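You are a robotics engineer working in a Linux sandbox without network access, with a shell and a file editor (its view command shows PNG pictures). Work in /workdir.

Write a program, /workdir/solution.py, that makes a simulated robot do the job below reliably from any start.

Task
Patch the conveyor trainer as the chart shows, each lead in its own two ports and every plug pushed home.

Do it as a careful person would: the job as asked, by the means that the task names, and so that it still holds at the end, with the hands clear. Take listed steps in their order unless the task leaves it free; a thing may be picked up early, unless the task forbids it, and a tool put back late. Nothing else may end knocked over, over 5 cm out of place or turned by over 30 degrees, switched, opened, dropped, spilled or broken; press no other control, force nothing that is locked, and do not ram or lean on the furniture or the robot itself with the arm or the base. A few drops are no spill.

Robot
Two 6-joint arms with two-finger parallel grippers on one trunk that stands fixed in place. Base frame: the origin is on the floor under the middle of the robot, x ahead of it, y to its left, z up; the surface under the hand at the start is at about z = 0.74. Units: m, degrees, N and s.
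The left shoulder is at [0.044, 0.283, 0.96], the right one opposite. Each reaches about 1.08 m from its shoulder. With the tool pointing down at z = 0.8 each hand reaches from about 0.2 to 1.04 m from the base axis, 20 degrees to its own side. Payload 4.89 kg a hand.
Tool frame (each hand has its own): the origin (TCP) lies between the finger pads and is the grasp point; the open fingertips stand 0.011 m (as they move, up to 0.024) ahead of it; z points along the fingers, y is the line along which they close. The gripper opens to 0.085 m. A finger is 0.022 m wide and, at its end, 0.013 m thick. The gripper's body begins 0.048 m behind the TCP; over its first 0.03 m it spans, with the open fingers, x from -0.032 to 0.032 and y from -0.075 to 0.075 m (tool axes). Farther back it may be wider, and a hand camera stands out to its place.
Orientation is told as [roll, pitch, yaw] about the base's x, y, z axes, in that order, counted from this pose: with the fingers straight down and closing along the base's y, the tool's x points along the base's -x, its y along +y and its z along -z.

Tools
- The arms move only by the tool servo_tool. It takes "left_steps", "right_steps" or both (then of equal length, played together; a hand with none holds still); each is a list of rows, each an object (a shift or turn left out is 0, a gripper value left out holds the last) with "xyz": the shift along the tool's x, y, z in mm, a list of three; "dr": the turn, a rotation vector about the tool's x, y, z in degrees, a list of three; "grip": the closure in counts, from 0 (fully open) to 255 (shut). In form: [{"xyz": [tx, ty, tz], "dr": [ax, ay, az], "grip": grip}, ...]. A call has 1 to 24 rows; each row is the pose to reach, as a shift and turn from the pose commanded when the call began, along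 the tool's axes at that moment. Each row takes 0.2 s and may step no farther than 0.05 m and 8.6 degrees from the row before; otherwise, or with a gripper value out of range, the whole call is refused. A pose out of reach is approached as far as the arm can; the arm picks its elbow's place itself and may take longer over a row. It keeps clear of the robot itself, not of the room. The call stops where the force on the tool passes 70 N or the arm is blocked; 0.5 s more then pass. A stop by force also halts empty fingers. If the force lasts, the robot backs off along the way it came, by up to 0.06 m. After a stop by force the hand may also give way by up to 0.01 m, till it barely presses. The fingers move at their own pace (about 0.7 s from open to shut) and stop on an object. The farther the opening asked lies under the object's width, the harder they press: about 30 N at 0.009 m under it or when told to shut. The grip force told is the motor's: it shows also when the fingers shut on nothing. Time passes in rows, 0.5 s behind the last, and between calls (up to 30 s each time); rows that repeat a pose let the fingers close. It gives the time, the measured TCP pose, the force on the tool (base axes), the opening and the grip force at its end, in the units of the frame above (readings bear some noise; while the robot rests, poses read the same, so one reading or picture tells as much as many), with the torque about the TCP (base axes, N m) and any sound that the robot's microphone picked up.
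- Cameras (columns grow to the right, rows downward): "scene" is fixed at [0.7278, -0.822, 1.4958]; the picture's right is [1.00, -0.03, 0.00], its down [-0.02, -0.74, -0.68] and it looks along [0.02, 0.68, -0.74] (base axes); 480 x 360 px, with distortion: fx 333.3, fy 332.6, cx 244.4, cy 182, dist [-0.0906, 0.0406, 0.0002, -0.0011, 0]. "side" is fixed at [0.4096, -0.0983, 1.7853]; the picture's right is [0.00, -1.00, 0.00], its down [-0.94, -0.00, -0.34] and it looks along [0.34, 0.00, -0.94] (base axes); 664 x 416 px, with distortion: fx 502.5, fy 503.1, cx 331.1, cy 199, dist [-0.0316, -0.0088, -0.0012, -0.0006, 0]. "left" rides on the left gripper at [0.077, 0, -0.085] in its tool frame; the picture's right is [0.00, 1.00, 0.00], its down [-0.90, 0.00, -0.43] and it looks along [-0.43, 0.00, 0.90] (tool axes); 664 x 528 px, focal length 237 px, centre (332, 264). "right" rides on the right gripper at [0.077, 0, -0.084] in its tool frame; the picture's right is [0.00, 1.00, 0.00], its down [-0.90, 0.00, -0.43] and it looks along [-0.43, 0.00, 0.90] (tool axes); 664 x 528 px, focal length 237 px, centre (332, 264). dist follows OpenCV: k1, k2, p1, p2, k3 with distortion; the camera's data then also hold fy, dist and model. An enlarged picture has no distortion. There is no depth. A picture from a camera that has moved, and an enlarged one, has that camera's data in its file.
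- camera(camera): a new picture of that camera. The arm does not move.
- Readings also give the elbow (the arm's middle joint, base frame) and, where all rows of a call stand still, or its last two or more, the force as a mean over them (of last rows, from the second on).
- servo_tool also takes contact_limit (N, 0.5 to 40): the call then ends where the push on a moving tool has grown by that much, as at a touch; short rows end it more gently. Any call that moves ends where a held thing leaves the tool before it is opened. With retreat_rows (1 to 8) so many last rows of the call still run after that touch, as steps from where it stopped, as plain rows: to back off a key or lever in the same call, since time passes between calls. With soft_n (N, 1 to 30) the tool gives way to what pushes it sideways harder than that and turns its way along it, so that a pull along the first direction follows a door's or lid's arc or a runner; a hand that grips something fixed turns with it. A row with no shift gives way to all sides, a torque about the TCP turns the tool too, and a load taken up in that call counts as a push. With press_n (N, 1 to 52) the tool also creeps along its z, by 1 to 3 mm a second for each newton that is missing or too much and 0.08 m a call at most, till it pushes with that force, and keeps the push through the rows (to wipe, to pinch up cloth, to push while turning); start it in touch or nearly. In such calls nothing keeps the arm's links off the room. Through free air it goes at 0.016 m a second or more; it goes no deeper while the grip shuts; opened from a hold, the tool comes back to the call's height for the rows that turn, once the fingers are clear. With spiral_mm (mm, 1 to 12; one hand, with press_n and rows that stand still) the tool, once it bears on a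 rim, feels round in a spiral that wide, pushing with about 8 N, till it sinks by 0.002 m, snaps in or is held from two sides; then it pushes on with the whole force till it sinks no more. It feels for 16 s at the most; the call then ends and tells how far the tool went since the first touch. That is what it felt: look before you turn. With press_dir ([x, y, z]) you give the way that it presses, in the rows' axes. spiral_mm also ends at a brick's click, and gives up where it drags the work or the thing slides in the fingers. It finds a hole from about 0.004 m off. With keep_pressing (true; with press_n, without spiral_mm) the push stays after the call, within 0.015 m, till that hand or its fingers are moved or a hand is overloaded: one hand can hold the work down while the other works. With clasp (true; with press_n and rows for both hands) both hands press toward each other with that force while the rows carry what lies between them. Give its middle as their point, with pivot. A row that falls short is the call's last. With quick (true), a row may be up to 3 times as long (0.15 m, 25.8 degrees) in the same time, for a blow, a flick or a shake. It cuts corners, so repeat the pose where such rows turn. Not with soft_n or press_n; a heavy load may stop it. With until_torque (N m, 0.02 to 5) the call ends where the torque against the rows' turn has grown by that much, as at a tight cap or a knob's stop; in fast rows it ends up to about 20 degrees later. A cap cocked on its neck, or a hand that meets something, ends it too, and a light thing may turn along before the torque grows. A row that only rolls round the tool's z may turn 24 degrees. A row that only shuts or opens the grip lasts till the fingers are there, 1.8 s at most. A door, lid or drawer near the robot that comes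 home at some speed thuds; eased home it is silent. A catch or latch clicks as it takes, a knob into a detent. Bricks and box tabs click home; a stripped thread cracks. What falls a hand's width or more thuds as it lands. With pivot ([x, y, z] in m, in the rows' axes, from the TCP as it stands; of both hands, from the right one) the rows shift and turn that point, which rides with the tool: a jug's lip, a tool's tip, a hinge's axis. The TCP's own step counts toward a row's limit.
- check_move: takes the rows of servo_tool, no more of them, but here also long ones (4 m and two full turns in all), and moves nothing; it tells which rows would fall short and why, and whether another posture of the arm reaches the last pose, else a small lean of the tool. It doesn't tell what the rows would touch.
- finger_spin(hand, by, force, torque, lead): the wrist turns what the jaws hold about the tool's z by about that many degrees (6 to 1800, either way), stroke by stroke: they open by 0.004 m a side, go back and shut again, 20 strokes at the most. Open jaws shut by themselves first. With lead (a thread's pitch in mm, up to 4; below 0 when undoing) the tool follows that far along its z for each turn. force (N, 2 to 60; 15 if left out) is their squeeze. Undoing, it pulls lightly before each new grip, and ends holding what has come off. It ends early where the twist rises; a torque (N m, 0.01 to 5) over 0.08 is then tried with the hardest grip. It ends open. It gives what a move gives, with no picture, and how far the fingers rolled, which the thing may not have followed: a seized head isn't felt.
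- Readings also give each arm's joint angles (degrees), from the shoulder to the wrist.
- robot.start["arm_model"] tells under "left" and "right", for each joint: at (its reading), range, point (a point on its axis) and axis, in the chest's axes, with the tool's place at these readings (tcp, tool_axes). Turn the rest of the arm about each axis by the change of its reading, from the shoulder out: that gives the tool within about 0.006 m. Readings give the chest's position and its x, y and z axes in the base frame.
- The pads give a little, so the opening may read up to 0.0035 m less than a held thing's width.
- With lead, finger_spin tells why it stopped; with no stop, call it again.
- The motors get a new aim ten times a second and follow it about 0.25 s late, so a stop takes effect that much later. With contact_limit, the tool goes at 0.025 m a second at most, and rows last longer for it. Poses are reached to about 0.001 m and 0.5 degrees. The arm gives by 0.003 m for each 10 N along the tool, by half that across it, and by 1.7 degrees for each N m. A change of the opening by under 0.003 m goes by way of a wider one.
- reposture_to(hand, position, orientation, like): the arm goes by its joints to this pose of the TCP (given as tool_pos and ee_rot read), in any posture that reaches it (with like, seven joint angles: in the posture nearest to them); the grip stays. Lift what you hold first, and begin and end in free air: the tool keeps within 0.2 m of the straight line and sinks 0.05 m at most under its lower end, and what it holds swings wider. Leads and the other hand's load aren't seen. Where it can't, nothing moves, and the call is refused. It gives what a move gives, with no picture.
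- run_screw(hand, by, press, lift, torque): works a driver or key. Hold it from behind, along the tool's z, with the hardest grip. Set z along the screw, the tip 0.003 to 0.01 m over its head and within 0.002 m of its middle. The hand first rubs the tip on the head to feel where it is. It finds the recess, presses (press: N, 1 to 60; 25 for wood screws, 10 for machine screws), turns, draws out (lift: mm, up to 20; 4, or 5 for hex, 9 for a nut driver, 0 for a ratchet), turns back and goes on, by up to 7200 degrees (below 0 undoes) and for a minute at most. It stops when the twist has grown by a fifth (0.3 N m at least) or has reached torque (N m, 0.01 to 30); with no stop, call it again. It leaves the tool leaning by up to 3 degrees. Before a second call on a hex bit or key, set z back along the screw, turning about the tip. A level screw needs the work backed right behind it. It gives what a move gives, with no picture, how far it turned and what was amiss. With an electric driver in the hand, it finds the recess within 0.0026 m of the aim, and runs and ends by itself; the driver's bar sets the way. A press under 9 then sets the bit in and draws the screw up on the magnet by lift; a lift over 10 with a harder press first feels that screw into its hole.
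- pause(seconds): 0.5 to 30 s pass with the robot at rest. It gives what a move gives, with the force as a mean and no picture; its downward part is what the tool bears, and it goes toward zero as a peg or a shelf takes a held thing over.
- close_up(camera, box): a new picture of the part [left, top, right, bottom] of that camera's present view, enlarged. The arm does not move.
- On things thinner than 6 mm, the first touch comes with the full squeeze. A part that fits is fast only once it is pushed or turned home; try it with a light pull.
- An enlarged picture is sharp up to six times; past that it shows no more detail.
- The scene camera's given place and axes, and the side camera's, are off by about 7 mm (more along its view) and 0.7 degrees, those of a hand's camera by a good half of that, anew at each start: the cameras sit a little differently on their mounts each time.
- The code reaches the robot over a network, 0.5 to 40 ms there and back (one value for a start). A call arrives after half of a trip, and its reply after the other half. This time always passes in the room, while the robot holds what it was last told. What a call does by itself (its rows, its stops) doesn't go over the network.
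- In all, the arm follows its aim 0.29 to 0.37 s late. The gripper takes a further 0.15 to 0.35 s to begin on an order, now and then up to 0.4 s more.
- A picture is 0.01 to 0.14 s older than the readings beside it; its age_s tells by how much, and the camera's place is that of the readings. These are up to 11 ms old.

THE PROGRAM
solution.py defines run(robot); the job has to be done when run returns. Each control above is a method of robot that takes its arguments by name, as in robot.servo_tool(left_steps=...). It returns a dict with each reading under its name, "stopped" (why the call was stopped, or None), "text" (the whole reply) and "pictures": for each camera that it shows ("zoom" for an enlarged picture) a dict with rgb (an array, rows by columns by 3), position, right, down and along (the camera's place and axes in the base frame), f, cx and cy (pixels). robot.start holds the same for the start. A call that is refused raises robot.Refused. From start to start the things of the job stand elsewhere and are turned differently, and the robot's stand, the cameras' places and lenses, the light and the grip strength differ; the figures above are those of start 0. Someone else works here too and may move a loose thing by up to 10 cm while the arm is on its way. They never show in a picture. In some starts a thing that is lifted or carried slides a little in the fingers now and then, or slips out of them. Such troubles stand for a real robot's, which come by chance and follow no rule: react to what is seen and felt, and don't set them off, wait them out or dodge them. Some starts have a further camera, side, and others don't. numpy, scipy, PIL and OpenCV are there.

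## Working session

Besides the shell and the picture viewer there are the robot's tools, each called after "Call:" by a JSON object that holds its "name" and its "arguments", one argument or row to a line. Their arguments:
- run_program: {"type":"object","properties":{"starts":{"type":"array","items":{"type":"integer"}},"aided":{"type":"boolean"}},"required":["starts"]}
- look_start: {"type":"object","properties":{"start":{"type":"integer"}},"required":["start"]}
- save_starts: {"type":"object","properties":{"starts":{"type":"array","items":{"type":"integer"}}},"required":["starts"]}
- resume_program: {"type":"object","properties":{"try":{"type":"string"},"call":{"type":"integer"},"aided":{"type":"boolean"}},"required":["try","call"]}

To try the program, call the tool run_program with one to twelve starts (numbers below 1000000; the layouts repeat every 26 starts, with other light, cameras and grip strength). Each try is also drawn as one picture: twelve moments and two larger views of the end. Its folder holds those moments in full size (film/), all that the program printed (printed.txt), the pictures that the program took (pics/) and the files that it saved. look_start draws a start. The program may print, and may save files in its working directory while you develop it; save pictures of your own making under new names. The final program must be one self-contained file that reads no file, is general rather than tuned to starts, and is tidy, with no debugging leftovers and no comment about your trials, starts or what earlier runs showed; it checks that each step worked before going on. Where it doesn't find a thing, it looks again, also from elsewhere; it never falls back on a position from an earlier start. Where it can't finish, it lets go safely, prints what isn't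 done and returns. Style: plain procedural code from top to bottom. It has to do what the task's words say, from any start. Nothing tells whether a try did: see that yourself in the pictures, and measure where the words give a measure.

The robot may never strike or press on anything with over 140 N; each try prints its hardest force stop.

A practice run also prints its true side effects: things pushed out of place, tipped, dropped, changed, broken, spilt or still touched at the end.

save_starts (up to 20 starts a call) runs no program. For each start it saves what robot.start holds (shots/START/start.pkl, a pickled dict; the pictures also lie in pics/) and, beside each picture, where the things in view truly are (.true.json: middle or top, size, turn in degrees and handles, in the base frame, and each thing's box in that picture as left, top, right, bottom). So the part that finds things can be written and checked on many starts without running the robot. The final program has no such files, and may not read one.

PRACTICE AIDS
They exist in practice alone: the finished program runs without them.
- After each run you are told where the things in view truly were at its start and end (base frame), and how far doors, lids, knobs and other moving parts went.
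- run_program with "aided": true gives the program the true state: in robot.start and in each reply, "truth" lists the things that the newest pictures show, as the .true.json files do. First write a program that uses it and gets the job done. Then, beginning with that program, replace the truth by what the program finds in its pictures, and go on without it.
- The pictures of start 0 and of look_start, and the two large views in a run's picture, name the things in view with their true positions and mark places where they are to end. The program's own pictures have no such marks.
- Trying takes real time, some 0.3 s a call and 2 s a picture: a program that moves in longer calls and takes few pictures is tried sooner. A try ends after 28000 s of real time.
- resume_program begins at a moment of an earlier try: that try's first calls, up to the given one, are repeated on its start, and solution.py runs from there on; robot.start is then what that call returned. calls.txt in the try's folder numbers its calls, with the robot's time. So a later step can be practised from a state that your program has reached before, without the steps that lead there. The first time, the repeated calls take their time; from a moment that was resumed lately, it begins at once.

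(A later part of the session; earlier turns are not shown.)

```bash
cd /workdir && ls && wc -l dev/*.py && cat dev/core.py
```

```text
__pycache__
dev
pics
runs
shots
solution.py
start0
tmp
   76 dev/base.py
   21 dev/boxes.py
   18 dev/cols.py
  678 dev/core.py
   58 dev/hooks.py
   43 dev/kin.py
   21 dev/m.py
   60 dev/ports.py
  975 total
"""Patch the conveyor trainer: plug each lead into the two ports that the chart gives it."""
from types import SimpleNamespace

import cv2
import numpy as np
from scipy.optimize import least_squares
from scipy.spatial.transform import Rotation

UP = np.array([0.0, 0.0, 1.0])
HANDS = ("left", "right")
SIDE = {"left": 1, "right": -1}
OTHER = {"left": "right", "right": "left"}

# The arm: base, links, wrist offsets, and the wrist's centre behind the TCP.
ARM_BASE = np.array([0.06, 0.42, 0.96])
UPPER_ARM, FOREARM, WRIST_SIDE, WRIST_LINK, WRIST_BACK = 0.425, 0.392, 0.134, 0.1, 0.242

# The hand, in tool axes: fingertips, camera, and balls (x, y, z, radius) that cover the rest.
TIP_AHEAD, PAD_HALF = 0.024, 0.011
CAMERA_PLACE = np.array([0.077, 0.0, -0.0845])
CAMERA_AXES = np.array([[0, 1, 0], [-0.9026, 0, -0.4305], [-0.4305, 0, 0.9026]]).T
HAND_BALLS = np.array([[x, s * y, z, r] for s in (1, -1) for x, y, z, r in (
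    (0, 0.018, 0.013, 0.010), (0, 0.019, -0.006, 0.012), (0, 0.034, -0.025, 0.014),
    (0, 0.066, -0.044, 0.013), (0, 0.063, -0.065, 0.014), (0, 0.055, -0.085, 0.015),
    (0, 0.015, -0.045, 0.021), (0, 0.012, -0.078, 0.031))]
    + [[0, 0, -0.125, 0.042], [0, 0, -0.17, 0.042], [0, 0, -0.242, 0.065],
       [0.055, 0, -0.107, 0.010], [0.08, 0, -0.094, 0.018]])
OPEN, NARROW, SHUT = 0, 178, 255

# A plug, from its front face: the pin ahead of it, the body and the cable's sleeve behind it.
PIN, BODY, SLEEVE, RADIUS, CABLE = 0.014, 0.028, 0.009, 0.006, 0.25

# The trainer, in its own axes (x to its back, y to its left, z from its top): front row first.
PORTS = np.array([[(row - 0.5) * 0.062, (2 - i) * 0.064, 0] for row in (0, 1) for i in range(5)])
PORT_RADIUS, BOX_HEIGHT = 0.009, 0.0364
BOX_BLOCKS = np.array([[[-0.074, -0.168, -0.1], [0.074, 0.168, 0]],
                       [[0.074, -0.076, -0.1], [0.108, 0.076, 0.035]]])

S = SimpleNamespace()


class Setback(Exception):
    """A step did not work; the hands are cleared and the scene is looked at anew."""


# ---------------------------------------------------------------- geometry

def unit(v):
    return v / np.linalg.norm(v, axis=-1, keepdims=True)


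def turn(rotvec):
    return Rotation.from_rotvec(rotvec).as_matrix()


def heading(azimuth):
    return np.array([np.cos(np.radians(azimuth)), np.sin(np.radians(azimuth)), 0.0])


def azimuth_of(v):
    return np.degrees(np.arctan2(v[1], v[0])) % 360


def attitude(azimuth, lean):
    """Tool axes with the camera toward azimuth and the wrist leaning that way by lean degrees."""
    out, c, s = heading(azimuth), np.cos(np.radians(lean)), np.sin(np.radians(lean))
    return np.column_stack([c * out - s * UP, [out[1], -out[0], 0], -s * out - c * UP])


def slack(hand, pose):
    """How much farther the arm could stretch at this pose; below 0 where it can't take it."""
    place, azimuth, lean = pose
    x, _, z = attitude(azimuth, lean).T
    wrist = place - WRIST_BACK * z - ARM_BASE * [1, SIDE[hand], 1]
    bearing = np.arctan2(wrist[1], wrist[0]) + SIDE[hand] * np.arcsin(WRIST_SIDE / np.hypot(*wrist[:2]))
    across = np.array([-np.sin(bearing), np.cos(bearing), 0])
    link = unit(np.cross(z, across))
    if abs(z @ across) > 0.92 or x @ link > 0.96:
        return -1.0
    span = wrist - WRIST_LINK * link + SIDE[hand] * WRIST_SIDE * across
    return UPPER_ARM + FOREARM - 0.004 - np.linalg.norm(span)


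def between(a, b, step=0.04, twist=7.0):
    """Poses (place, azimuth, lean) in even steps from a to b."""
    angle = np.hypot(b[1] - a[1], b[2] - a[2])
    n = int(np.ceil(max(np.linalg.norm(b[0] - a[0]) / step, angle / twist, 1)))
    return [tuple(u + (v - u) * i / n for u, v in zip(a, b)) for i in range(1, n + 1)]


def shifted(pose, by):
    return pose[0] + by, pose[1], pose[2]


def to_box(points):
    return (points - S.box) @ S.box_axes


def port_place(port):
    return S.box + S.box_axes @ PORTS[port]


def floor_under(points):
    """The height of what lies under these points: the trainer or the table."""
    local = to_box(points)[..., :2]
    over = np.all((local > BOX_BLOCKS[0, 0, :2]) & (local < BOX_BLOCKS[0, 1, :2]), axis=-1)
    return np.where(over, S.box[2], S.table)


# ---------------------------------------------------------------- moving

def tool(hand):
    angles = Rotation.from_euler("xyz", S.reading[hand + "_ee_rot"], degrees=True).as_matrix()
    return np.array(S.reading[hand + "_tool_pos"]), angles * [-1, 1, -1]


def where(hand):
    place, axes = tool(hand)
    azimuth = (azimuth_of(axes[:, 1]) + 90) % 360
    return place, azimuth, np.degrees(np.arctan2(-axes[:, 2] @ heading(azimuth), -axes[2, 2]))


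def servo(hand, rows, **options):
    S.reading = S.robot.servo_tool(**{hand + "_steps": rows}, **options)
    return S.reading


def move(hand, *goals, step=0.04, grip=None, **options):
    """Go through the goals. Returns why the arm stopped early, or None."""
    poses = []
    for a, b in zip((where(hand),) + goals, goals):
        poses += between(a, b, step)
    for first in range(0, len(poses), 24):
        place, axes = tool(hand)
        rows = [{"xyz": (1000 * axes.T @ (p - place)).tolist(),
                 "dr": Rotation.from_matrix(axes.T @ attitude(a, t)).as_rotvec(degrees=True).tolist()}
                for p, a, t in poses[first:first + 24]]
        if grip is not None:
            rows[0]["grip"] = grip
        if servo(hand, rows, **options)["stopped"]:
            return S.reading["stopped"]
    return None


def travel(hand, *goals, **options):
    """A move that has to arrive."""
    stopped = move(hand, *goals, **options)
    if stopped or np.linalg.norm(where(hand)[0] - goals[-1][0]) > 0.012:
        raise Setback(f"the {hand} hand did not arrive ({stopped})")


def set_grip(hand, grip):
    return servo(hand, [{"grip": grip}])[hand + "_gripper_width"]


def rest_pose(hand):
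    return np.array([0.6, SIDE[hand] * 0.52, 1.04]), 180.0, 0.0


def park(hand):
    if np.linalg.norm(where(hand)[0] - rest_pose(hand)[0]) > 0.02:
        move(hand, rest_pose(hand), grip=OPEN)


def viewing_pose(target, azimuth, lean, distance, above=17):
    """The pose from which the camera has the target that many degrees above its axis, clear of the fingers."""
    ray = CAMERA_AXES @ [0, -np.sin(np.radians(above)), np.cos(np.radians(above))]
    return target - attitude(azimuth, lean) @ (CAMERA_PLACE + distance * ray), azimuth, lean


# ---------------------------------------------------------------- pictures

def place_camera(view, mount=None):
    mount = S.mount[view.hand] if mount is None else mount
    view.eye = view.place + view.axes @ (CAMERA_PLACE + mount[:3])
    view.frame = view.axes @ CAMERA_AXES @ turn(mount[3:])
    return view


def project(view, points):
    local = (points - view.eye) @ view.frame
    return view.centre + view.f * local[..., :2] / np.maximum(local[..., 2:], 1e-3)


def on_level(view, pixels, z):
    rays = np.concatenate([(pixels - view.centre) / view.f, np.ones_like(pixels[..., :1])], -1) @ view.frame.T
    return view.eye + rays * ((z - view.eye[2]) / np.minimum(rays[..., 2:], -1e-3))


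def look(hand, target=None, width=0.1):
    """A picture from a hand: whole, or enlarged to about that width round the target."""
    place, axes = tool(hand)
    view = place_camera(SimpleNamespace(hand=hand, place=place, axes=axes, tints={}, **S.lens[hand]))
    if target is None:
        picture = S.robot.camera(camera=hand)["pictures"][hand]
    else:
        size = np.minimum(max(view.f * width / np.linalg.norm(target - view.eye), 88), view.size)
        corner = np.clip(project(view, target) - size / 2, 0, view.size - size)
        box = [int(v) for v in (*corner, *(corner + size))]
        picture = S.robot.close_up(camera=hand, box=box)["pictures"]["zoom"]
    view.rgb, view.f = picture["rgb"].astype(np.float32), picture["f"]
    view.centre, view.size = np.array([picture["cx"], picture["cy"]]), np.array(view.rgb.shape[1::-1])
    return view


def sample(image, pixels):
    pixels = np.clip(pixels, -9, 9999).astype(np.float32)
    return cv2.remap(image, pixels[..., 0], pixels[..., 1], cv2.INTER_LINEAR, borderMode=cv2.BORDER_REPLICATE)


def in_picture(view, pixels, margin=2):
    return np.all((pixels > margin) & (pixels < view.size - margin), axis=-1)


def grid(middle, down, right, rows, columns, pitch):
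    i, j = np.mgrid[:rows, :columns]
    return middle + pitch * ((i - (rows - 1) / 2)[..., None] * down + (j - (columns - 1) / 2)[..., None] * right)


# ---------------------------------------------------------------- the trainer

def dark_discs(view, z):
    """Places on the level z where the picture shows a dark disc of a port's size."""
    points = grid(np.array([0.85, view.eye[1], z]), heading(180), heading(270), 400, 640, 0.00125)
    grey = sample(view.rgb.mean(2), project(view, points))
    r = 0.00125 * np.hypot(*np.mgrid[-10:11, -10:11])
    disc = np.clip((r - PORT_RADIUS) / 0.00125 + 0.5, 0, 1).astype(np.float32)
    match = cv2.matchTemplate(grey, disc, cv2.TM_CCOEFF_NORMED, mask=(r < 0.0126).astype(np.float32))
    match = np.nan_to_num(match, nan=0, posinf=0, neginf=0)
    peaks = (match == cv2.dilate(match, np.ones((15, 15)))) & (match > 0.6) & (match < 1)
    return points[10:-10, 10:-10][peaks]


def find_lattice(discs):
    """The trainer's middle and axes that lay most ports on these discs, and how well."""
    best = (0, None, None)
    for yaw in np.radians(np.arange(-45, 46, 1.5)) if len(discs) else ():
        ports = PORTS @ turn(yaw * UP).T
        middles = (discs[:, None] - ports).reshape(-1, 3)
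        gaps = np.linalg.norm((middles[:, None] + ports)[:, :, None] - discs, axis=-1).min(2)
        scores = np.clip(1.2 - gaps / 0.015, 0, 1).sum(1)
        if scores.max() > best[0]:
            best = (scores.max(), middles[scores.argmax()], turn(yaw * UP))
    return best


def port_pixel(view, place):
    """The pixel of a port's middle, from a circle fitted to its rim; None where the rim doesn't show."""
    spokes = np.array([heading(a) for a in range(0, 360, 8)])
    radii = np.arange(0.005, 0.0125, 0.000125)
    for _ in range(2):
        pixels = project(view, place + spokes[:, None] * radii[:, None])
        if not in_picture(view, pixels).all():
            return None
        rise = np.diff(cv2.GaussianBlur(sample(view.rgb.mean(2), pixels), (13, 1), 2.5), axis=1)
        rim = 1000 * spokes[:, :2] * radii[rise.argmax(1), None]
        fit = least_squares(lambda v: np.linalg.norm(rim - v[:2], axis=1) - v[2], [0, 0, 1000 * PORT_RADIUS],
                            loss="cauchy", f_scale=0.3)
        place = place + np.append(fit.x[:2], 0) / 1000
    good = np.mean(np.abs(fit.fun) < 0.5) > 0.8 and abs(fit.x[2] / 1000 - PORT_RADIUS) < 0.001
    return project(view, place) if good else None


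def sight_ports(view):
    """Note in the view which ports it shows, and where."""
    view.ports = {}
    discs = dark_discs(view, S.box[2])
    expected = S.box + PORTS @ S.box_axes.T
    gaps = discs[None] - expected[:, None]
    for port, gap in enumerate(gaps if len(discs) else ()):
        nearest = np.linalg.norm(gap, axis=1).argmin()
        pixel = port_pixel(view, discs[nearest]) if np.linalg.norm(gap[nearest]) < 0.025 else None
        if pixel is not None:
            view.ports[port] = pixel
    return len(view.ports)


def adjust(views):
    """Fit the trainer's place and both cameras' mounts to the ports seen. Returns the misfit in pixels."""
    def misfit(v):
        ports = v[:3] + PORTS @ turn(v[3] * UP).T
        parts = [[(v[2] - S.table - BOX_HEIGHT) / 0.0015], v[4:16] / np.tile([0.005] * 3 + [0.012] * 3, 2)]
        pixels = []
        for view, noise in zip(views, v[16:].reshape(-1, 6)):
            moved = SimpleNamespace(**vars(view))
            moved.place, moved.axes = view.place + noise[:3], turn(noise[3:]) @ view.axes
            place_camera(moved, v[4:10] if view.hand == "left" else v[10:16])
            pixels.append((project(moved, ports[list(view.ports)]) - list(view.ports.values())).ravel() / 0.3)
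            parts.append(noise / ([0.0005] * 3 + [0.0013] * 3))
        return np.concatenate(pixels + parts)

    guess = np.zeros(16 + 6 * len(views))
    guess[:4] = *S.box, np.radians((azimuth_of(S.box_axes[:, 0]) + 180) % 360 - 180)
    fit = least_squares(misfit, least_squares(misfit, guess).x, loss="soft_l1", f_scale=2)
    S.box, S.box_axes = fit.x[:3], turn(fit.x[3] * UP)
    S.mount = {"left": fit.x[4:10], "right": fit.x[10:16]}
    return 0.3 * np.median(np.abs(fit.fun[:2 * sum(len(view.ports) for view in views)]))


def lookout(hand, shift=(0, 0)):
    return np.array([0.70 + shift[0], SIDE[hand] * (0.22 + shift[1]), 1.0]), 180.0, 12.0


def find_trainer():
    """Find the trainer, then view it from several sides to learn its place and how the cameras sit."""
    for hand, shift in [(h, s) for s in ((0, -0.17), (-0.05, 0), (0.03, -0.3)) for h in HANDS]:
        park(OTHER[hand])
        move(hand, lookout(hand, shift))
        score, middle, axes = find_lattice(dark_discs(look(hand), S.table + BOX_HEIGHT))
        if score > 8.3:
            S.box, S.box_axes = middle, axes
            break
    else:
        raise Setback("the trainer is not to be seen")
    views = []
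    for hand in (hand, OTHER[hand]):
        park(OTHER[hand])
        home = azimuth_of(ARM_BASE * [1, SIDE[hand], 1] - S.box)
        for swing, lean in ((0, 12), (-50, 28), (0, 40), (50, 28)):
            poses = [viewing_pose(S.box, home + k * swing, lean + more, 0.26)
                     for more in (0, 6, 12) for k in (1, 0.7, 0.4)]
            for pose in [p for p in poses if slack(hand, p) > 0.002][:1]:
                move(hand, pose)
                view = look(hand, S.box, 0.46)
                if sight_ports(view) >= 5:
                    views.append(view)
        if sum(view.hand == hand for view in views) < 3:
            raise Setback(f"the {hand} camera sees too little of the trainer")
    if adjust(views) > 0.5:
        raise Setback("the views of the trainer disagree")
    S.table = S.box[2] - BOX_HEIGHT
    for hand in HANDS:
        view = place_camera(next(v for v in views if v.hand == hand))
        pixels = project(view, grid(S.box - S.box_axes @ [0.11, 0, BOX_HEIGHT], *S.box_axes.T[:2], 10, 60, 0.005))
        grey = np.median(sample(view.rgb, pixels)[in_picture(view, pixels)], axis=0)
        S.balance[hand] = (grey.mean() / grey * [0.97, 1.02, 1.01]).astype(np.float32)


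# ---------------------------------------------------------------- the plugs

def outline_table():
    """Points of a plug's outline: behind the face, sideways, toward the rim, and their outward normals."""
    rows = []
    for s in (1, -1):
        rows += [(t, s, 0, s, 0) for t in np.linspace(0.0015, BODY - 0.003, 8)]
< truncated lines 364-393 >
...and normals in space for plugs with these front faces and pin directions."""
    sight = unit(faces - BODY / 2 * axes - view.eye)
    side = unit(np.cross(axes, sight))
    ahead, rim = np.cross(sight, side), np.cross(side, axes)
    rim = rim * np.sign(np.sum(rim * ahead, -1, keepdims=True))
    behind, sideways, rimward, side_out, ahead_out = OUTLINE.T[..., None]
    points = faces[:, None] - behind * axes[:, None] + radius * (sideways * side[:, None] + rimward * rim[:, None])
    return points, side_out * side[:, None] + ahead_out * ahead[:, None]


def plug_match(view, colour, faces, axes, reach, **shape):
    """For each pose, how well the picture has the colour just inside a plug's outline and not just outside."""
    points, normals = outline(view, faces, axes, **shape)
    blur = round(0.6 * reach * view.f / np.linalg.norm(faces.mean(0) - view.eye)) or 0.5
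    image = tint(view, colour, float(blur))
    inner, outer = project(view, points - reach * normals), project(view, points + reach * normals)
    step = np.tanh(1.5 * (sample(image, inner) - sample(image, outer)))
    return np.mean(step * in_picture(view, outer), axis=1)


def climb(score, start, spread, reaches, count=240):
    """Cross-entropy search for the parameters with the best score, from coarse outlines to fine ones."""
    mean, cover = np.array(start, float), np.diag(np.square(spread))
    for reach in reaches:
        for _ in range(5):
            tries = S.random.multivariate_normal(mean, cover, count)
            best = tries[np.argsort(-score(tries, reach))[:count // 10]]
            cover = 0.3 * cover + 0.7 * (best - mean).T @ (best - mean) / len(best)
            mean = best.mean(0)
    return mean, float(score(mean[None], reaches[-1])[0])


def fit_plug(views, colour, plug, place_spread, angle_spread, reaches=(0.003, 0.0015, 0.0007)):
    """The pose near plug's that fits the views best. Its score is that of the worst view."""
    one = unit(np.cross(plug.axis, UP if abs(plug.axis[2]) < 0.9 else heading(0)))
    two = np.cross(one, plug.axis)

    def poses(v):
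        axes = unit(plug.axis + v[:, 3:4] * one + v[:, 4:5] * two)
        return plug.face + BODY / 2 * (axes - plug.axis) + v[:, :3], axes

    def score(v, reach):
        faces, axes = poses(v)
        sunk = np.maximum(S.table + 0.004 - (faces - BODY / 2 * axes)[:, 2], 0)
        return np.mean([plug_match(view, colour, faces, axes, reach) for view in views], axis=0) - 50 * sunk

    spread = np.append(np.ones(3) * place_spread, np.ones(2) * angle_spread)
    faces, axes = poses(climb(score, np.zeros(5), spread, reaches)[0][None])
    worst = min(plug_match(view, colour, faces, axes, max(reaches[-1], 0.001))[0] for view in views)
    return SimpleNamespace(face=faces[0], axis=axes[0], score=worst)


def middle(plug):
    return plug.face - BODY / 2 * plug.axis


def spot_plugs(view, colour):
    """Rough poses of the plugs of a colour that lie loose in a wide view, best first."""
    size = view.f * RADIUS / (view.eye[2] - S.table)
    blobs = tint(view, colour, round(0.6 * size, 1)) - tint(view, colour, round(2 * size, 1))
    rows, columns = np.nonzero((blobs == cv2.dilate(blobs, np.ones((5, 5)))) & (blobs > 0.15))
    pixels = np.column_stack([columns, rows]).astype(float)
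    high = on_level(view, pixels, S.box[2] + RADIUS)
    seeds = np.where(floor_under(high)[:, None] > S.table, high, on_level(view, pixels, S.table + RADIUS))
    local = to_box(seeds)
    seeds = seeds[(local[:, 0] > -0.36) & (local[:, 0] < 0.13) & (np.abs(local[:, 1]) < 0.75)]
    if not len(seeds):
        return []
    axes = np.array([heading(a) for a in range(0, 360, 15) for _ in range(3)])
    ahead = np.tile([0.007, 0.014, 0.021], 24)[:, None]
    faces = seeds[:, None] + ahead * axes
    scores = np.array([plug_match(view, colour, f, axes, 0.003) for f in faces])
    found = []
    for i in np.argsort(-scores.max(1))[:12]:
        plug = SimpleNamespace(face=faces[i, scores[i].argmax()], axis=axes[scores[i].argmax()])
        if scores[i].max() > 0.25 and all(np.linalg.norm(middle(plug) - middle(p)) > 0.012 for p in found):
            found.append(fit_plug([view], colour, plug, [0.003, 0.003, 0.001], [0.15, 0.05], (0.0025, 0.0015)))
    return sorted(found, key=lambda plug: -plug.score)


def measure_plug(hand, colour, plug):
    """The pose of a loose plug from two enlarged views."""
    target, views = middle(plug), []
    home = azimuth_of(ARM_BASE * [1, SIDE[hand], 1] - target)
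    poses = [viewing_pose(target, home + swing, lean, 0.3, above)
             for swing, lean, above in [(s, t, 20) for s in (-70, -40, 0, 40, 70) for t in (-12, 5, 22)]]
    poses = [pose for pose in poses if slack(hand, pose) > 0.002]
    sights = [unit(np.cross(plug.axis, p + attitude(a, t) @ CAMERA_PLACE - target)) for p, a, t in poses]
    pairs = [(np.linalg.norm(np.cross(sights[i], sights[j])) - abs(poses[i][1] - poses[j][1]) / 1500, i, j)
             for i in range(len(poses)) for j in range(i)]
    if not pairs:
        raise Setback(f"the {colour} plug is out of sight")
    for i in sorted(max(pairs)[1:], key=lambda i: abs(poses[i][1] - where(hand)[1])):
        travel(hand, poses[i], grip=OPEN)
        views.append(look(hand, target, 0.13))
    plug = fit_plug(views, colour, plug, 0.006, 0.25, (0.005, 0.003, 0.0015, 0.0007))
    plug.views = views
    return plug


def held_plug(hand, colour, guess):
    """The pose of the plug between the pads, in tool axes, from the hand's own camera."""
    place, axes = tool(hand)
    view = look(hand, place + axes @ (guess.face - 0.012 * guess.axis), 0.075)
    angle = np.arctan2(guess.axis[0], guess.axis[2])

    def poses(v):
        pins = np.column_stack([np.sin(angle + v[:, 3]), 0 * v[:, 3], np.cos(angle + v[:, 3])])
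        return guess.face + BODY / 2 * (pins - guess.axis) + v[:, :3], pins

    def score(v, reach):
        faces, pins = poses(v)
        return plug_match(view, colour, place + faces @ axes.T, pins @ axes.T, reach, radius=RADIUS)

    best, score = climb(score, np.zeros(4), [0.002, 0.001, 0.002, 0.06], (0.0015, 0.0007, 0.0003))
    faces, pins = poses(best[None])
    return SimpleNamespace(face=faces[0], axis=pins[0], score=score, view=view)


# ---------------------------------------------------------------- planning

def loop_points(a, b):
    """Where a cable stands between two ports."""
    a, b = port_place(a), port_place(b)
    rise = np.sqrt(CABLE ** 2 - np.linalg.norm(b - a) ** 2) / 2.2
    t = np.linspace(0, np.pi, 17)[:, None]
    return a + (b - a) * (1 - np.cos(t)) / 2 + UP * (BODY + SLEEVE + rise * np.sin(t))


def clearance(pose):
    """The hand's least distance from solid things, and how deep it stands among the patched cables."""
    centres, radii = pose[0] + HAND_BALLS[:, :3] @ attitude(*pose[1:]).T, HAND_BALLS[:, 3]
    local, hard, soft = to_box(centres), [], 0.0
    for low, high in BOX_BLOCKS:
        hard.append(np.linalg.norm(local - np.clip(local, low, high), axis=1) - radii)
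    hard.append(np.where(HAND_BALLS[:, 2] < 0, centres[:, 2] - radii - S.table, 1))
    for port in S.seated:
        stem = np.clip(local, PORTS[port], PORTS[port] + UP * (BODY + SLEEVE))
        hard.append(np.linalg.norm(local - stem, axis=1) - radii - RADIUS)
    for ports in S.chart.values():
        if all(port in S.seated for port in ports):
            gaps = np.linalg.norm(centres[:, None] - loop_points(*ports), axis=2) - radii[:, None]
            soft += np.maximum(0.015 - gaps.min(0), 0).sum()
    return np.min(hard), soft


def grasp_pose(plug, angle, azimuth=None):
    """The pose that takes a plug by the fingertips, the tool's z at that angle to its pin."""
    azimuth = azimuth_of(plug.axis) if azimuth is None else azimuth
    lean = angle - 90 + np.degrees(np.arctan2(-plug.axis[2], plug.axis @ heading(azimuth)))
    axes = attitude(azimuth, lean)
    across = unit(np.cross(axes[:, 1], plug.axis))
    corner = plug.face - (0.0045 + 2 * PAD_HALF * np.sin(np.radians(angle))) * plug.axis - 0.009 * across
    tips = corner + np.outer([0, 2 * PAD_HALF], axes[:, 0])
    corner = corner + across * max(floor_under(middle(plug)) - tips[:, 2].min(), 0) / max(across[2], 0.5)
    return corner - axes @ [-PAD_HALF, 0, TIP_AHEAD], azimuth, lean


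def in_tool(plug, place, axes):
    return SimpleNamespace(face=(plug.face - place) @ axes * [1, 0, 1], axis=unit(plug.axis @ axes * [1, 0, 1]))


def upright_pose(held, tip, azimuth):
    """The pose that stands the held plug upright with its pin's tip at that place."""
    lean = np.degrees(np.arctan2(held.axis[0], held.axis[2]))
    return tip - attitude(azimuth, lean) @ (held.face + PIN * held.axis), azimuth, lean


def plan_insertion(hand, held, port):
    """The cost and azimuth of the best way to lean the hand at a port."""
    options = [(np.inf, None)]
    for azimuth in np.arange(95.0, 266.0, 10):
        home = upright_pose(held, port_place(port) - PIN * UP, azimuth)
        room = min(slack(hand, home), slack(hand, shifted(home, 0.07 * UP)))
        if room > 0:
            hard, soft = clearance(home)
            if hard > 0.002:
                options.append((3 * soft + 10 * max(0.025 - room, 0) + abs(azimuth - 180 + 25 * SIDE[hand]) / 400, azimuth))
    return min(options, key=lambda option: option[0])


def plan_grasp(plug, port):
    """The best hand and grasp angle to bring a plug to a port, with its cost; None where there is none."""
    options = []
    for hand in HANDS:
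        for angle in (35, 40, 45, 50, 55, 60):
            pose = grasp_pose(plug, angle)
            room = min(slack(hand, pose), slack(hand, shifted(pose, 0.1 * UP)))
            hard, soft = clearance(pose)
            if room > 0 and hard > 0.003:
                cost, azimuth = plan_insertion(hand, in_tool(plug, pose[0], attitude(*pose[1:])), port)
                cost += 3 * soft + 10 * max(0.025 - room, 0) + abs(angle - (40 if port >= 5 else 50)) / 100
                if azimuth is not None:
                    options.append(SimpleNamespace(cost=cost, hand=hand, angle=angle, plug=plug, port=port))
    return min(options, key=lambda option: option.cost, default=None)


# ---------------------------------------------------------------- handling

def pick(hand, colour, plug, angle):
    """Take a loose plug. Returns its pose in tool axes."""
    pose = grasp_pose(plug, angle)
    high = np.array([*pose[0][:2], max(pose[0][2] + 0.1, S.table + 0.22)])
    travel(hand, (high, *pose[1:]), shifted(pose, 0.035 * UP), grip=NARROW)
    views = plug.views + [look(hand, middle(plug), 0.09)]
    plug = fit_plug(views, colour, plug, 0.001, 0.03, (0.0015, 0.0007))
    if plug.score < 0.3:
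        raise Setback(f"the {colour} plug is no longer where it was")
    pose = grasp_pose(plug, angle)
    travel(hand, shifted(pose, 0.012 * UP), step=0.015)
    move(hand, pose, step=0.006, contact_limit=4)
    short = where(hand)[0][2] - pose[0][2]
    if short > 0.0035:
        raise Setback(f"the fingers met something {1000 * short:.0f} mm above the {colour} plug")
    held = in_tool(plug, *tool(hand))
    width = set_grip(hand, SHUT)
    if not 0.0105 < width < 0.0135:
        raise Setback(f"the fingers closed to {1000 * width:.1f} mm on the {colour} plug")
    return held


def carry(hand, colour, held, port):
    """Bring the held plug upright over its port. Returns its pose in tool axes and the hand's azimuth."""
    azimuth = plan_insertion(hand, held, port)[1]
    if azimuth is None:
        raise Setback("the port can't be reached with this grasp")
    start, target = where(hand), port_place(port)
    lifted = shifted(start, 0.05 * UP)
    front = target - S.box_axes[:, 0] * (to_box(target)[0] + 0.11)
    travel(hand, lifted, upright_pose(held, front + 0.05 * UP, azimuth), upright_pose(held, target + 0.05 * UP, azimuth),
           upright_pose(held, target + 0.015 * UP, azimuth), step=0.02)
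    return held_plug(hand, colour, held), azimuth


def press(hand, force, **options):
    down = (tool(hand)[1].T @ -UP).tolist()
    return servo(hand, [{"xyz": [0, 0, 0]}] * 4, press_n=force, press_dir=down, **options)


def pin_depth(hand, held):
    place, axes = tool(hand)
    return S.box[2] - (place + axes @ (held.face + PIN * held.axis))[2]


def insert(hand, colour, held, port, azimuth):
    target = port_place(port)
    travel(hand, upright_pose(held, target + 0.006 * UP, azimuth), step=0.006)
    travel(hand, upright_pose(held, target + 0.002 * UP, azimuth), step=0.006)
    press(hand, 16, spiral_mm=4)
    if pin_depth(hand, held) < PIN - 0.003:
        raise Setback(f"the {colour} plug did not go in")
    S.seated[port] = colour
    set_grip(hand, NARROW)
    pose = where(hand)
    back = shifted(pose, -0.05 * attitude(*pose[1:])[:, 2])
    travel(hand, back, shifted(back, 0.06 * heading(azimuth) + 0.12 * UP), step=0.02)


def patch_end(colour):
    free = [port for port in S.chart[colour] if port not in S.seated]
    port, rough = max(free), []
    for hand in HANDS:
        move(hand, lookout(hand), grip=OPEN)
        for plug in spot_plugs(look(hand), colour):
            if plug.score > 0.4 and all(np.linalg.norm(middle(plug) - middle(p)) > 0.025 for p in rough):
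                rough.append(plug)
    rough = sorted(rough, key=lambda plug: -plug.score)[:len(free)]
    plans = [plan for plan in (plan_grasp(plug, port) for plug in rough) if plan]
    if not plans:
        raise Setback(f"no {colour} plug can be taken")
    plan = min(plans, key=lambda plan: plan.cost - abs(to_box(plan.plug.face)[1]))
    park(OTHER[plan.hand])
    plug = measure_plug(plan.hand, colour, plan.plug)
    hand, plan = plan.hand, plan_grasp(plug, port)
    if plug.score < 0.4 or plan is None:
        raise Setback(f"the {colour} plug can't be taken")
    if plan.hand != hand:
        park(hand)
    held = pick(plan.hand, colour, plug, plan.angle)
    held, azimuth = carry(plan.hand, colour, held, port)
    insert(plan.hand, colour, held, port, azimuth)


def run(robot):
    S.robot, S.reading, S.table, S.seated = robot, robot.start, 0.74, {}
    S.random = np.random.default_rng(0)
    S.mount = {hand: np.zeros(6) for hand in HANDS}
    S.balance = {hand: np.ones(3, np.float32) for hand in HANDS}
    S.lens = {hand: dict(f=p["f"], centre=np.array([p["cx"], p["cy"]]), size=np.array(p["rgb"].shape[1::-1]))
              for hand, p in robot.start["pictures"].items() if hand in HANDS}
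    S.chart = {"white": (4, 8), "green": (3, 7), "red": (2, 9), "yellow": (0, 6), "blue": (1, 5)}
    find_trainer()
    for colour in S.chart:
        for _ in range(2):
            try:
                patch_end(colour)
            except Setback as why:
                print("setback:", why)
                for hand in HANDS:
                    set_grip(hand, NARROW)
                    move(hand, shifted(where(hand), UP * max(0.98 - where(hand)[0][2], 0)))
                break
    for hand in HANDS:
        park(hand)
```

```bash
cd /workdir && cat dev/hooks.py dev/build.sh dev/m.py; ls runs shots | head -80
```

```text
# ================= development hooks
import pickle as _pk, time as _time, os as _os
np.set_printoptions(precision=4, suppress=True, linewidth=220)
_D = SimpleNamespace(views=[], truth=None, n=0, ev=[])
class _Rob:
    def __init__(s, r): s._r = r; s.start = r.start; s.Refused = r.Refused
    def __getattr__(s, k):
        f = getattr(s._r, k)
        def g(**kw):
            r = f(**kw); _D.n += 1
            if 'truth' in r: _D.truth = r['truth']
            if k in ('servo_tool', 'pause'):
                ex = [l for l in r['text'].split('\n') if not l.startswith(('left_', 'right_', 'chest', 't:', 'left joints', 'right joints'))]
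                if ex: print(f'   [{_D.n} t={r["t"]}]', [e[:110] for e in ex])
            return r
        return g
def _fmt(p): return f"c={(p.face - 0.0115 * p.axis).round(4)} az={azimuth_of(p.axis):.0f} tilt={np.degrees(np.arccos(np.clip(-p.axis[2],-1,1))):.1f} s={getattr(p, 'score', 0):.2f}"
def _true(colour, p):
    T = [t for t in (_D.truth or []) if t['name'] == colour + ' plug']
    if not T: return ''
    c = p.face - 0.0115 * p.axis; t = min(T, key=lambda t: np.linalg.norm(c - t['centre']))
    return f" | err {(1000 * (c - t['centre'])).round(1)} true tilt {t['tilt']}"
def _wrap(name, after=None, before=None):
    f = globals()[name]
    def g(*a, **k):
        if before: before(*a, **k)
        r = f(*a, **k)
        if after: after(r, *a, **k)
        return r
    globals()[name] = g
def _look(v, *a, **k):
    v.n = _D.n; v.truth = _D.truth; v.idx = len(_D.views)
    d = dict(vars(v)); d['rgb'] = cv2.imencode('.png', v.rgb.astype(np.uint8))[1]; d['tints'] = {}
    d['state'] = {k: (dict(x) if isinstance(x, dict) else x) for k, x in vars(S).items() if k not in ('robot', 'reading', 'random')}
    _D.views.append(d)
_wrap('look', _look)
_wrap('adjust', lambda r, v: print('adjust', round(r, 3), [len(x.ports) for x in v], S.box, round(azimuth_of(S.box_axes[:, 0]), 2), {h: (1000 * m).round(1) for h, m in S.mount.items()}))
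_wrap('spot_plugs', lambda r, v, c: [print(f'  spot v{v.idx}', v.hand, c, _fmt(p), _true(c, p)) for p in r[:3] if p.score > 0.3 and _VERB])
_wrap('measure_plug', lambda r, h, c, *a: print(f'  measure v{r.views[0].idx}', h, c, _fmt(r), _true(c, r)))
def _held(r, h, c, g):
    p, R = tool(h); w = SimpleNamespace(face=p + R @ r.face, axis=R @ r.axis, score=r.score)
    ang = lambda q: np.degrees(np.arctan2(q.axis[0], q.axis[2]))
    _D.ev.append(('held', r.view.idx, c, g.face, g.axis))
    print(f'  held v{r.view.idx}', c, _fmt(w), _true(c, w), f'| face {(1000 * r.face).round(1)} ang {ang(r):.1f} guess {(1000 * g.face).round(1)} {ang(g):.1f}')
_wrap('held_plug', _held)
_wrap('pick', lambda r, h, c, p, a, *x: print('  picked', h, c, 'angle', a, 'at', where(h), 'w', S.reading[h + '_gripper_width'], 'F', S.reading[h + '_wrist_force']))
_wrap('insert', None, lambda h, c, held, port, az, *a: print('  insert', h, c, 'port', port, 'az', az, 'call', _D.n))
_wrap('pin_depth', lambda r, *a: print('  depth', round(1000 * r, 1)))
_wrap('patch_end', None, lambda c, *a: print('==', c, 'call', _D.n, 't', S.reading['t']))
_VERB = True
_run = run
def run(robot):
    t0 = _time.time()
    try: _run(_Rob(robot))
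    finally:
        _pk.dump((_D.views, _D.ev), open('log.pkl', 'wb')); print('seated', S.seated, 'real', round(_time.time() - t0), 'cpu', round(_time.process_time()))
cat /workdir/dev/core.py /workdir/dev/hooks.py > /workdir/solution.py; python3 -m py_compile /workdir/solution.py
import sys,cv2,glob,numpy as np,os
# m.py run [filter/indices...] -> tmp/m.png
run=sys.argv[1]; d=glob.glob(f'/workdir/runs/{run}*')[0]
fs=sorted(glob.glob(d+'/pics/*.png'))
fs=[f for f in fs if not os.path.basename(f).startswith('000')]
a=sys.argv[2:]
cols=3;W,H=560,445
if a and a[0].startswith('c'): cols=int(a[0][1:]); W=1680//cols; H=W*528//664; a=a[1:]
if a:
    keep=[]
    for x in a:
        lo,_,hi=x.partition('-'); keep+=list(range(int(lo),int(hi or lo)+1))
    fs=[f for f in fs if int(os.path.basename(f).split('_')[0]) in keep]
ims=[]
for f in fs:
    im=cv2.imread(f); k=min(W/im.shape[1],H/im.shape[0]); im=cv2.resize(im,None,fx=k,fy=k,interpolation=cv2.INTER_AREA)
    o=np.zeros((H,W,3),np.uint8); o[:im.shape[0],:im.shape[1]]=im[:H,:W]
    cv2.putText(o,os.path.basename(f)[:-4],(4,18),0,0.6,(255,0,255),2); ims.append(o)
while len(ims)%cols: ims.append(np.zeros((H,W,3),np.uint8))
cv2.imwrite('/workdir/tmp/m.png',np.vstack([np.hstack(ims[i:i+cols]) for i in range(0,len(ims),cols)]))
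print(len(fs),[os.path.basename(f) for f in fs][:60])
runs:
003_start0
004_start0
005_start0
006_start0
007_start0
008_start0
009_start0
010_start1

shots:
0
1
10
11
12
13
14
15
16
17
18
19
2
20
21
22
23
24
25
26
27
28
29
3
30
31
4
5
6
7
8
9
```

```bash
cd /workdir && sed -n 335,372p dev/core.py
```

```text
        grey = np.median(sample(view.rgb, pixels)[in_picture(view, pixels)], axis=0)
        S.balance[hand] = (grey.mean() / grey * [0.97, 1.02, 1.01]).astype(np.float32)


# ---------------------------------------------------------------- the plugs

def outline_table():
    """Points of a plug's outline: behind the face, sideways, toward the rim, and their outward normals."""
    rows = []
    for s in (1, -1):
        rows += [(t, s, 0, s, 0) for t in np.linspace(0.0015, BODY - 0.003, 8)]
        rows += [(0, s * k, np.sqrt(1 - k * k), 0, 1) for k in (0.42, 0.52, 0.62, 0.72)]
        rows += [(BODY, s * 0.85, -0.5, 0, -1)]
        rows += [(BODY + t, s * k, 0, s, 0) for t, k in ((0.004, 0.6), (0.007, 0.53), (0.012, 0.33), (0.015, 0.33))]
    return np.array(rows)


OUTLINE = outline_table()


def tint(view, colour, blur=0.0):
    """A map of how much each pixel has of a lead's colour, about 1 more on the lead than beside it."""
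    if (colour, 0.0) not in view.tints:
        r, g, b = np.moveaxis(view.rgb * S.balance[view.hand], 2, 0)
        light = (r + g + b + 60) / 3
        if colour == "white":
            value = np.log(np.minimum(np.minimum(r, g), b) + 20) / 0.3
        else:
            lead, start, full = {"red": (r - np.maximum(g, b), 0.1, 0.8),
                                 "green": (np.minimum(g - r, 1.6 * (g - b)), 0.1, 0.5),
                                 "blue": (b - np.maximum(r, g), 0.1, 0.45),
                                 "yellow": (np.minimum(r, g) - b, 0.3, 0.75)}[colour]
            value = np.clip((lead / light - start) / (full - start), 0, 1)
        view.tints[colour, 0.0] = value.astype(np.float32)
    if (colour, blur) not in view.tints:
        view.tints[colour, blur] = cv2.GaussianBlur(view.tints[colour, 0.0], (0, 0), blur)
    return view.tints[colour, blur]
```

View /workdir/start0/pics/000_side.png

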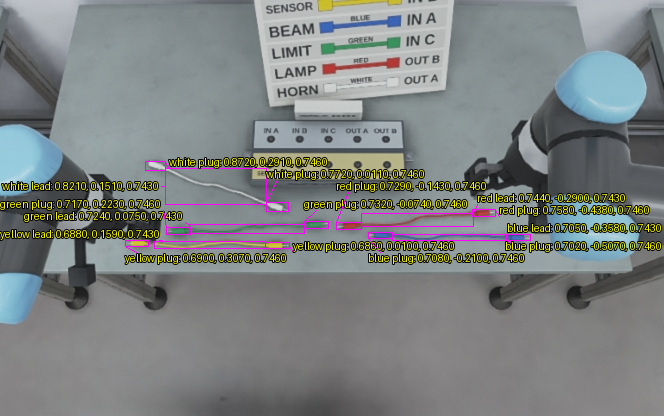

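Call:
{"name": "run_program", "arguments": {
  "starts": [0],
  "aided": true
}}

```text
start 0: the program ran to its end; ended at 337 s after 173 calls; force stops 0; side effects: none; picture: runs/011_start0/film.png
truly, at the start (base frame, m): yellow lead middle [0.688, 0.159, 0.743]; yellow plug middle [0.69, 0.307, 0.746], turned 180.0 degrees; yellow plug middle [0.686, 0.01, 0.746], turned 180.0 degrees; blue lead middle [0.705, -0.358, 0.743]; blue plug middle [0.708, -0.21, 0.746], turned 179.0 degrees; blue plug middle [0.702, -0.507, 0.746], turned 179.0 degrees; green lead middle [0.724, 0.075, 0.743]; green plug middle [0.717, 0.223, 0.746], turned -176.0 degrees; green plug middle [0.732, -0.074, 0.746], turned -176.0 degrees; red lead middle [0.744, -0.29, 0.743]; red plug middle [0.729, -0.143, 0.746], turned -174.0 degrees; red plug middle [0.758, -0.438, 0.746], turned -174.0 degrees; white lead middle [0.821, 0.151, 0.743]; white plug middle [0.872, 0.291, 0.746], turned 161.0 degrees; white plug middle [0.772, 0.011, 0.746], turned 161.0 degrees
truly, at the end (base frame, m): yellow lead middle [0.865, -0.049, 0.779]; yellow plug middle [0.958, -0.004, 0.782], turned -179.0 degrees; yellow plug middle [0.777, 0.035, 0.749], turned 179.0 degrees; blue lead middle [0.898, 0.027, 0.777]; blue plug middle [0.765, -0.018, 0.753], turned 99.0 degrees; blue plug middle [0.956, 0.093, 0.749], turned 37.0 degrees; green lead middle [0.879, -0.155, 0.81]; green plug middle [0.921, -0.1, 0.788], turned -26.0 degrees; green plug middle [0.771, -0.139, 0.753], turned -149.0 degrees; red lead middle [0.907, -0.157, 0.861]; red plug middle [0.859, -0.1, 0.788], turned 53.0 degrees; red plug middle [0.921, -0.228, 0.792], turned -153.0 degrees;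 white lead middle [0.89, -0.202, 0.778]; white plug middle [0.95, -0.149, 0.783], turned -144.0 degrees; white plug middle [0.766, -0.153, 0.752], turned -128.0 degrees
455] az=271 tilt=82.1 s=0.74  | err [-0.3 -0.5 -0.5] true tilt 90
  spot v38 left yellow c=[0.6894 0.3067 0.7435] az=85 tilt=73.4 s=0.73  | err [-0.6 -0.3 -2.5] true tilt 90
  spot v39 right yellow c=[0.6848 0.009  0.7468] az=268 tilt=101.0 s=0.72  | err [-1.2 -1.   0.8] true tilt 90
  spot v39 right yellow c=[0.6934 0.0842 0.7456] az=77 tilt=92.5 s=0.38  | err [ 7.4 74.2 -0.4] true tilt 90
  spot v39 right yellow c=[0.6867 0.1094 0.7465] az=94 tilt=97.5 s=0.37  | err [ 0.7 99.4  0.5] true tilt 90
  measure v40 left yellow c=[0.6902 0.3078 0.746 ] az=89 tilt=90.3 s=0.88  | err [0.2 0.8 0. ] true tilt 90
   [137 t=247.9] ['stopped in row 3 (left hand): the force on the tool changed by as much as was asked; the commanded pose now li']
  picked left yellow angle 40 at (array([0.6922, 0.2887, 0.7638]), np.float64(89.59999999999997), np.float64(-49.6)) w 0.0125 F [-0.3, -1.0, 0.7]
  held v43 yellow c=[ 0.9242 -0.0365  0.8165] az=334 tilt=6.9 s=0.50  | err [ 3.2 -1.5 -1.5] true tilt 1 | face [ 1.6  0.1 37.7] ang 32.9 guess [ 5.6 -0.  34.4] 39.8
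  insert left yellow port 6 az 155.0 call 141
   [144 t=275.7] ['the left tool went since the first touch: [0.0001, 0.0002, -0.0014]']
  depth 3.6
setback: the yellow plug did not go in
== blue call 148 t 281.1
  spot v44 left blue c=[ 0.7073 -0.1992  0.7484] az=100 tilt=114.9 s=0.65  | err [-0.7 10.8  2.4] true tilt 90
  spot v45 right blue c=[ 0.7052 -0.5049  0.7464] az=270 tilt=85.5 s=0.86  | err [3.2 2.1 0.4] true tilt 90
  spot v45 right blue c=[ 0.7073 -0.2099  0.7546] az=89 tilt=90.1 s=0.75  | err [-0.7  0.1  8.6] true tilt 90
  spot v45 right blue c=[ 0.71   -0.3317  0.7462] az=290 tilt=77.3 s=0.34  | err [   2.  -121.7    0.2] true tilt 90
  measure v46 right blue c=[ 0.7029 -0.5077  0.7448] az=269 tilt=90.3 s=0.88  | err [ 0.9 -0.7 -1.2] true tilt 90
  picked right blue angle 40 at (array([ 0.7055, -0.4863,  0.7657]), np.float64(268.8267569290804), np.float64(-49.10055530797459)) w 0.0119 F [0.0, -0.5, -0.8]
  held v49 blue c=[0.9203 0.0275 0.8191] az=22 tilt=10.9 s=0.41  | err [1.3 0.5 1.1] true tilt 2 | face [ 3.2  0.  37.4] ang 29.0 guess [ 4.3  0.  38.2] 39.9
  insert right blue port 5 az 205.0 call 165
   [168 t=328.2] ['the right tool went since the first touch: [-0.0016, 0.0028, -0.0086]', 'stopped in row 4 (right hand): it sank and bears again, or is held from two sides; the commanded pose is now t']
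  depth 8.3
setback: the blue plug did not go in
seated {7: 'green', 9: 'red', 2: 'red'} real 267 cpu 20
```

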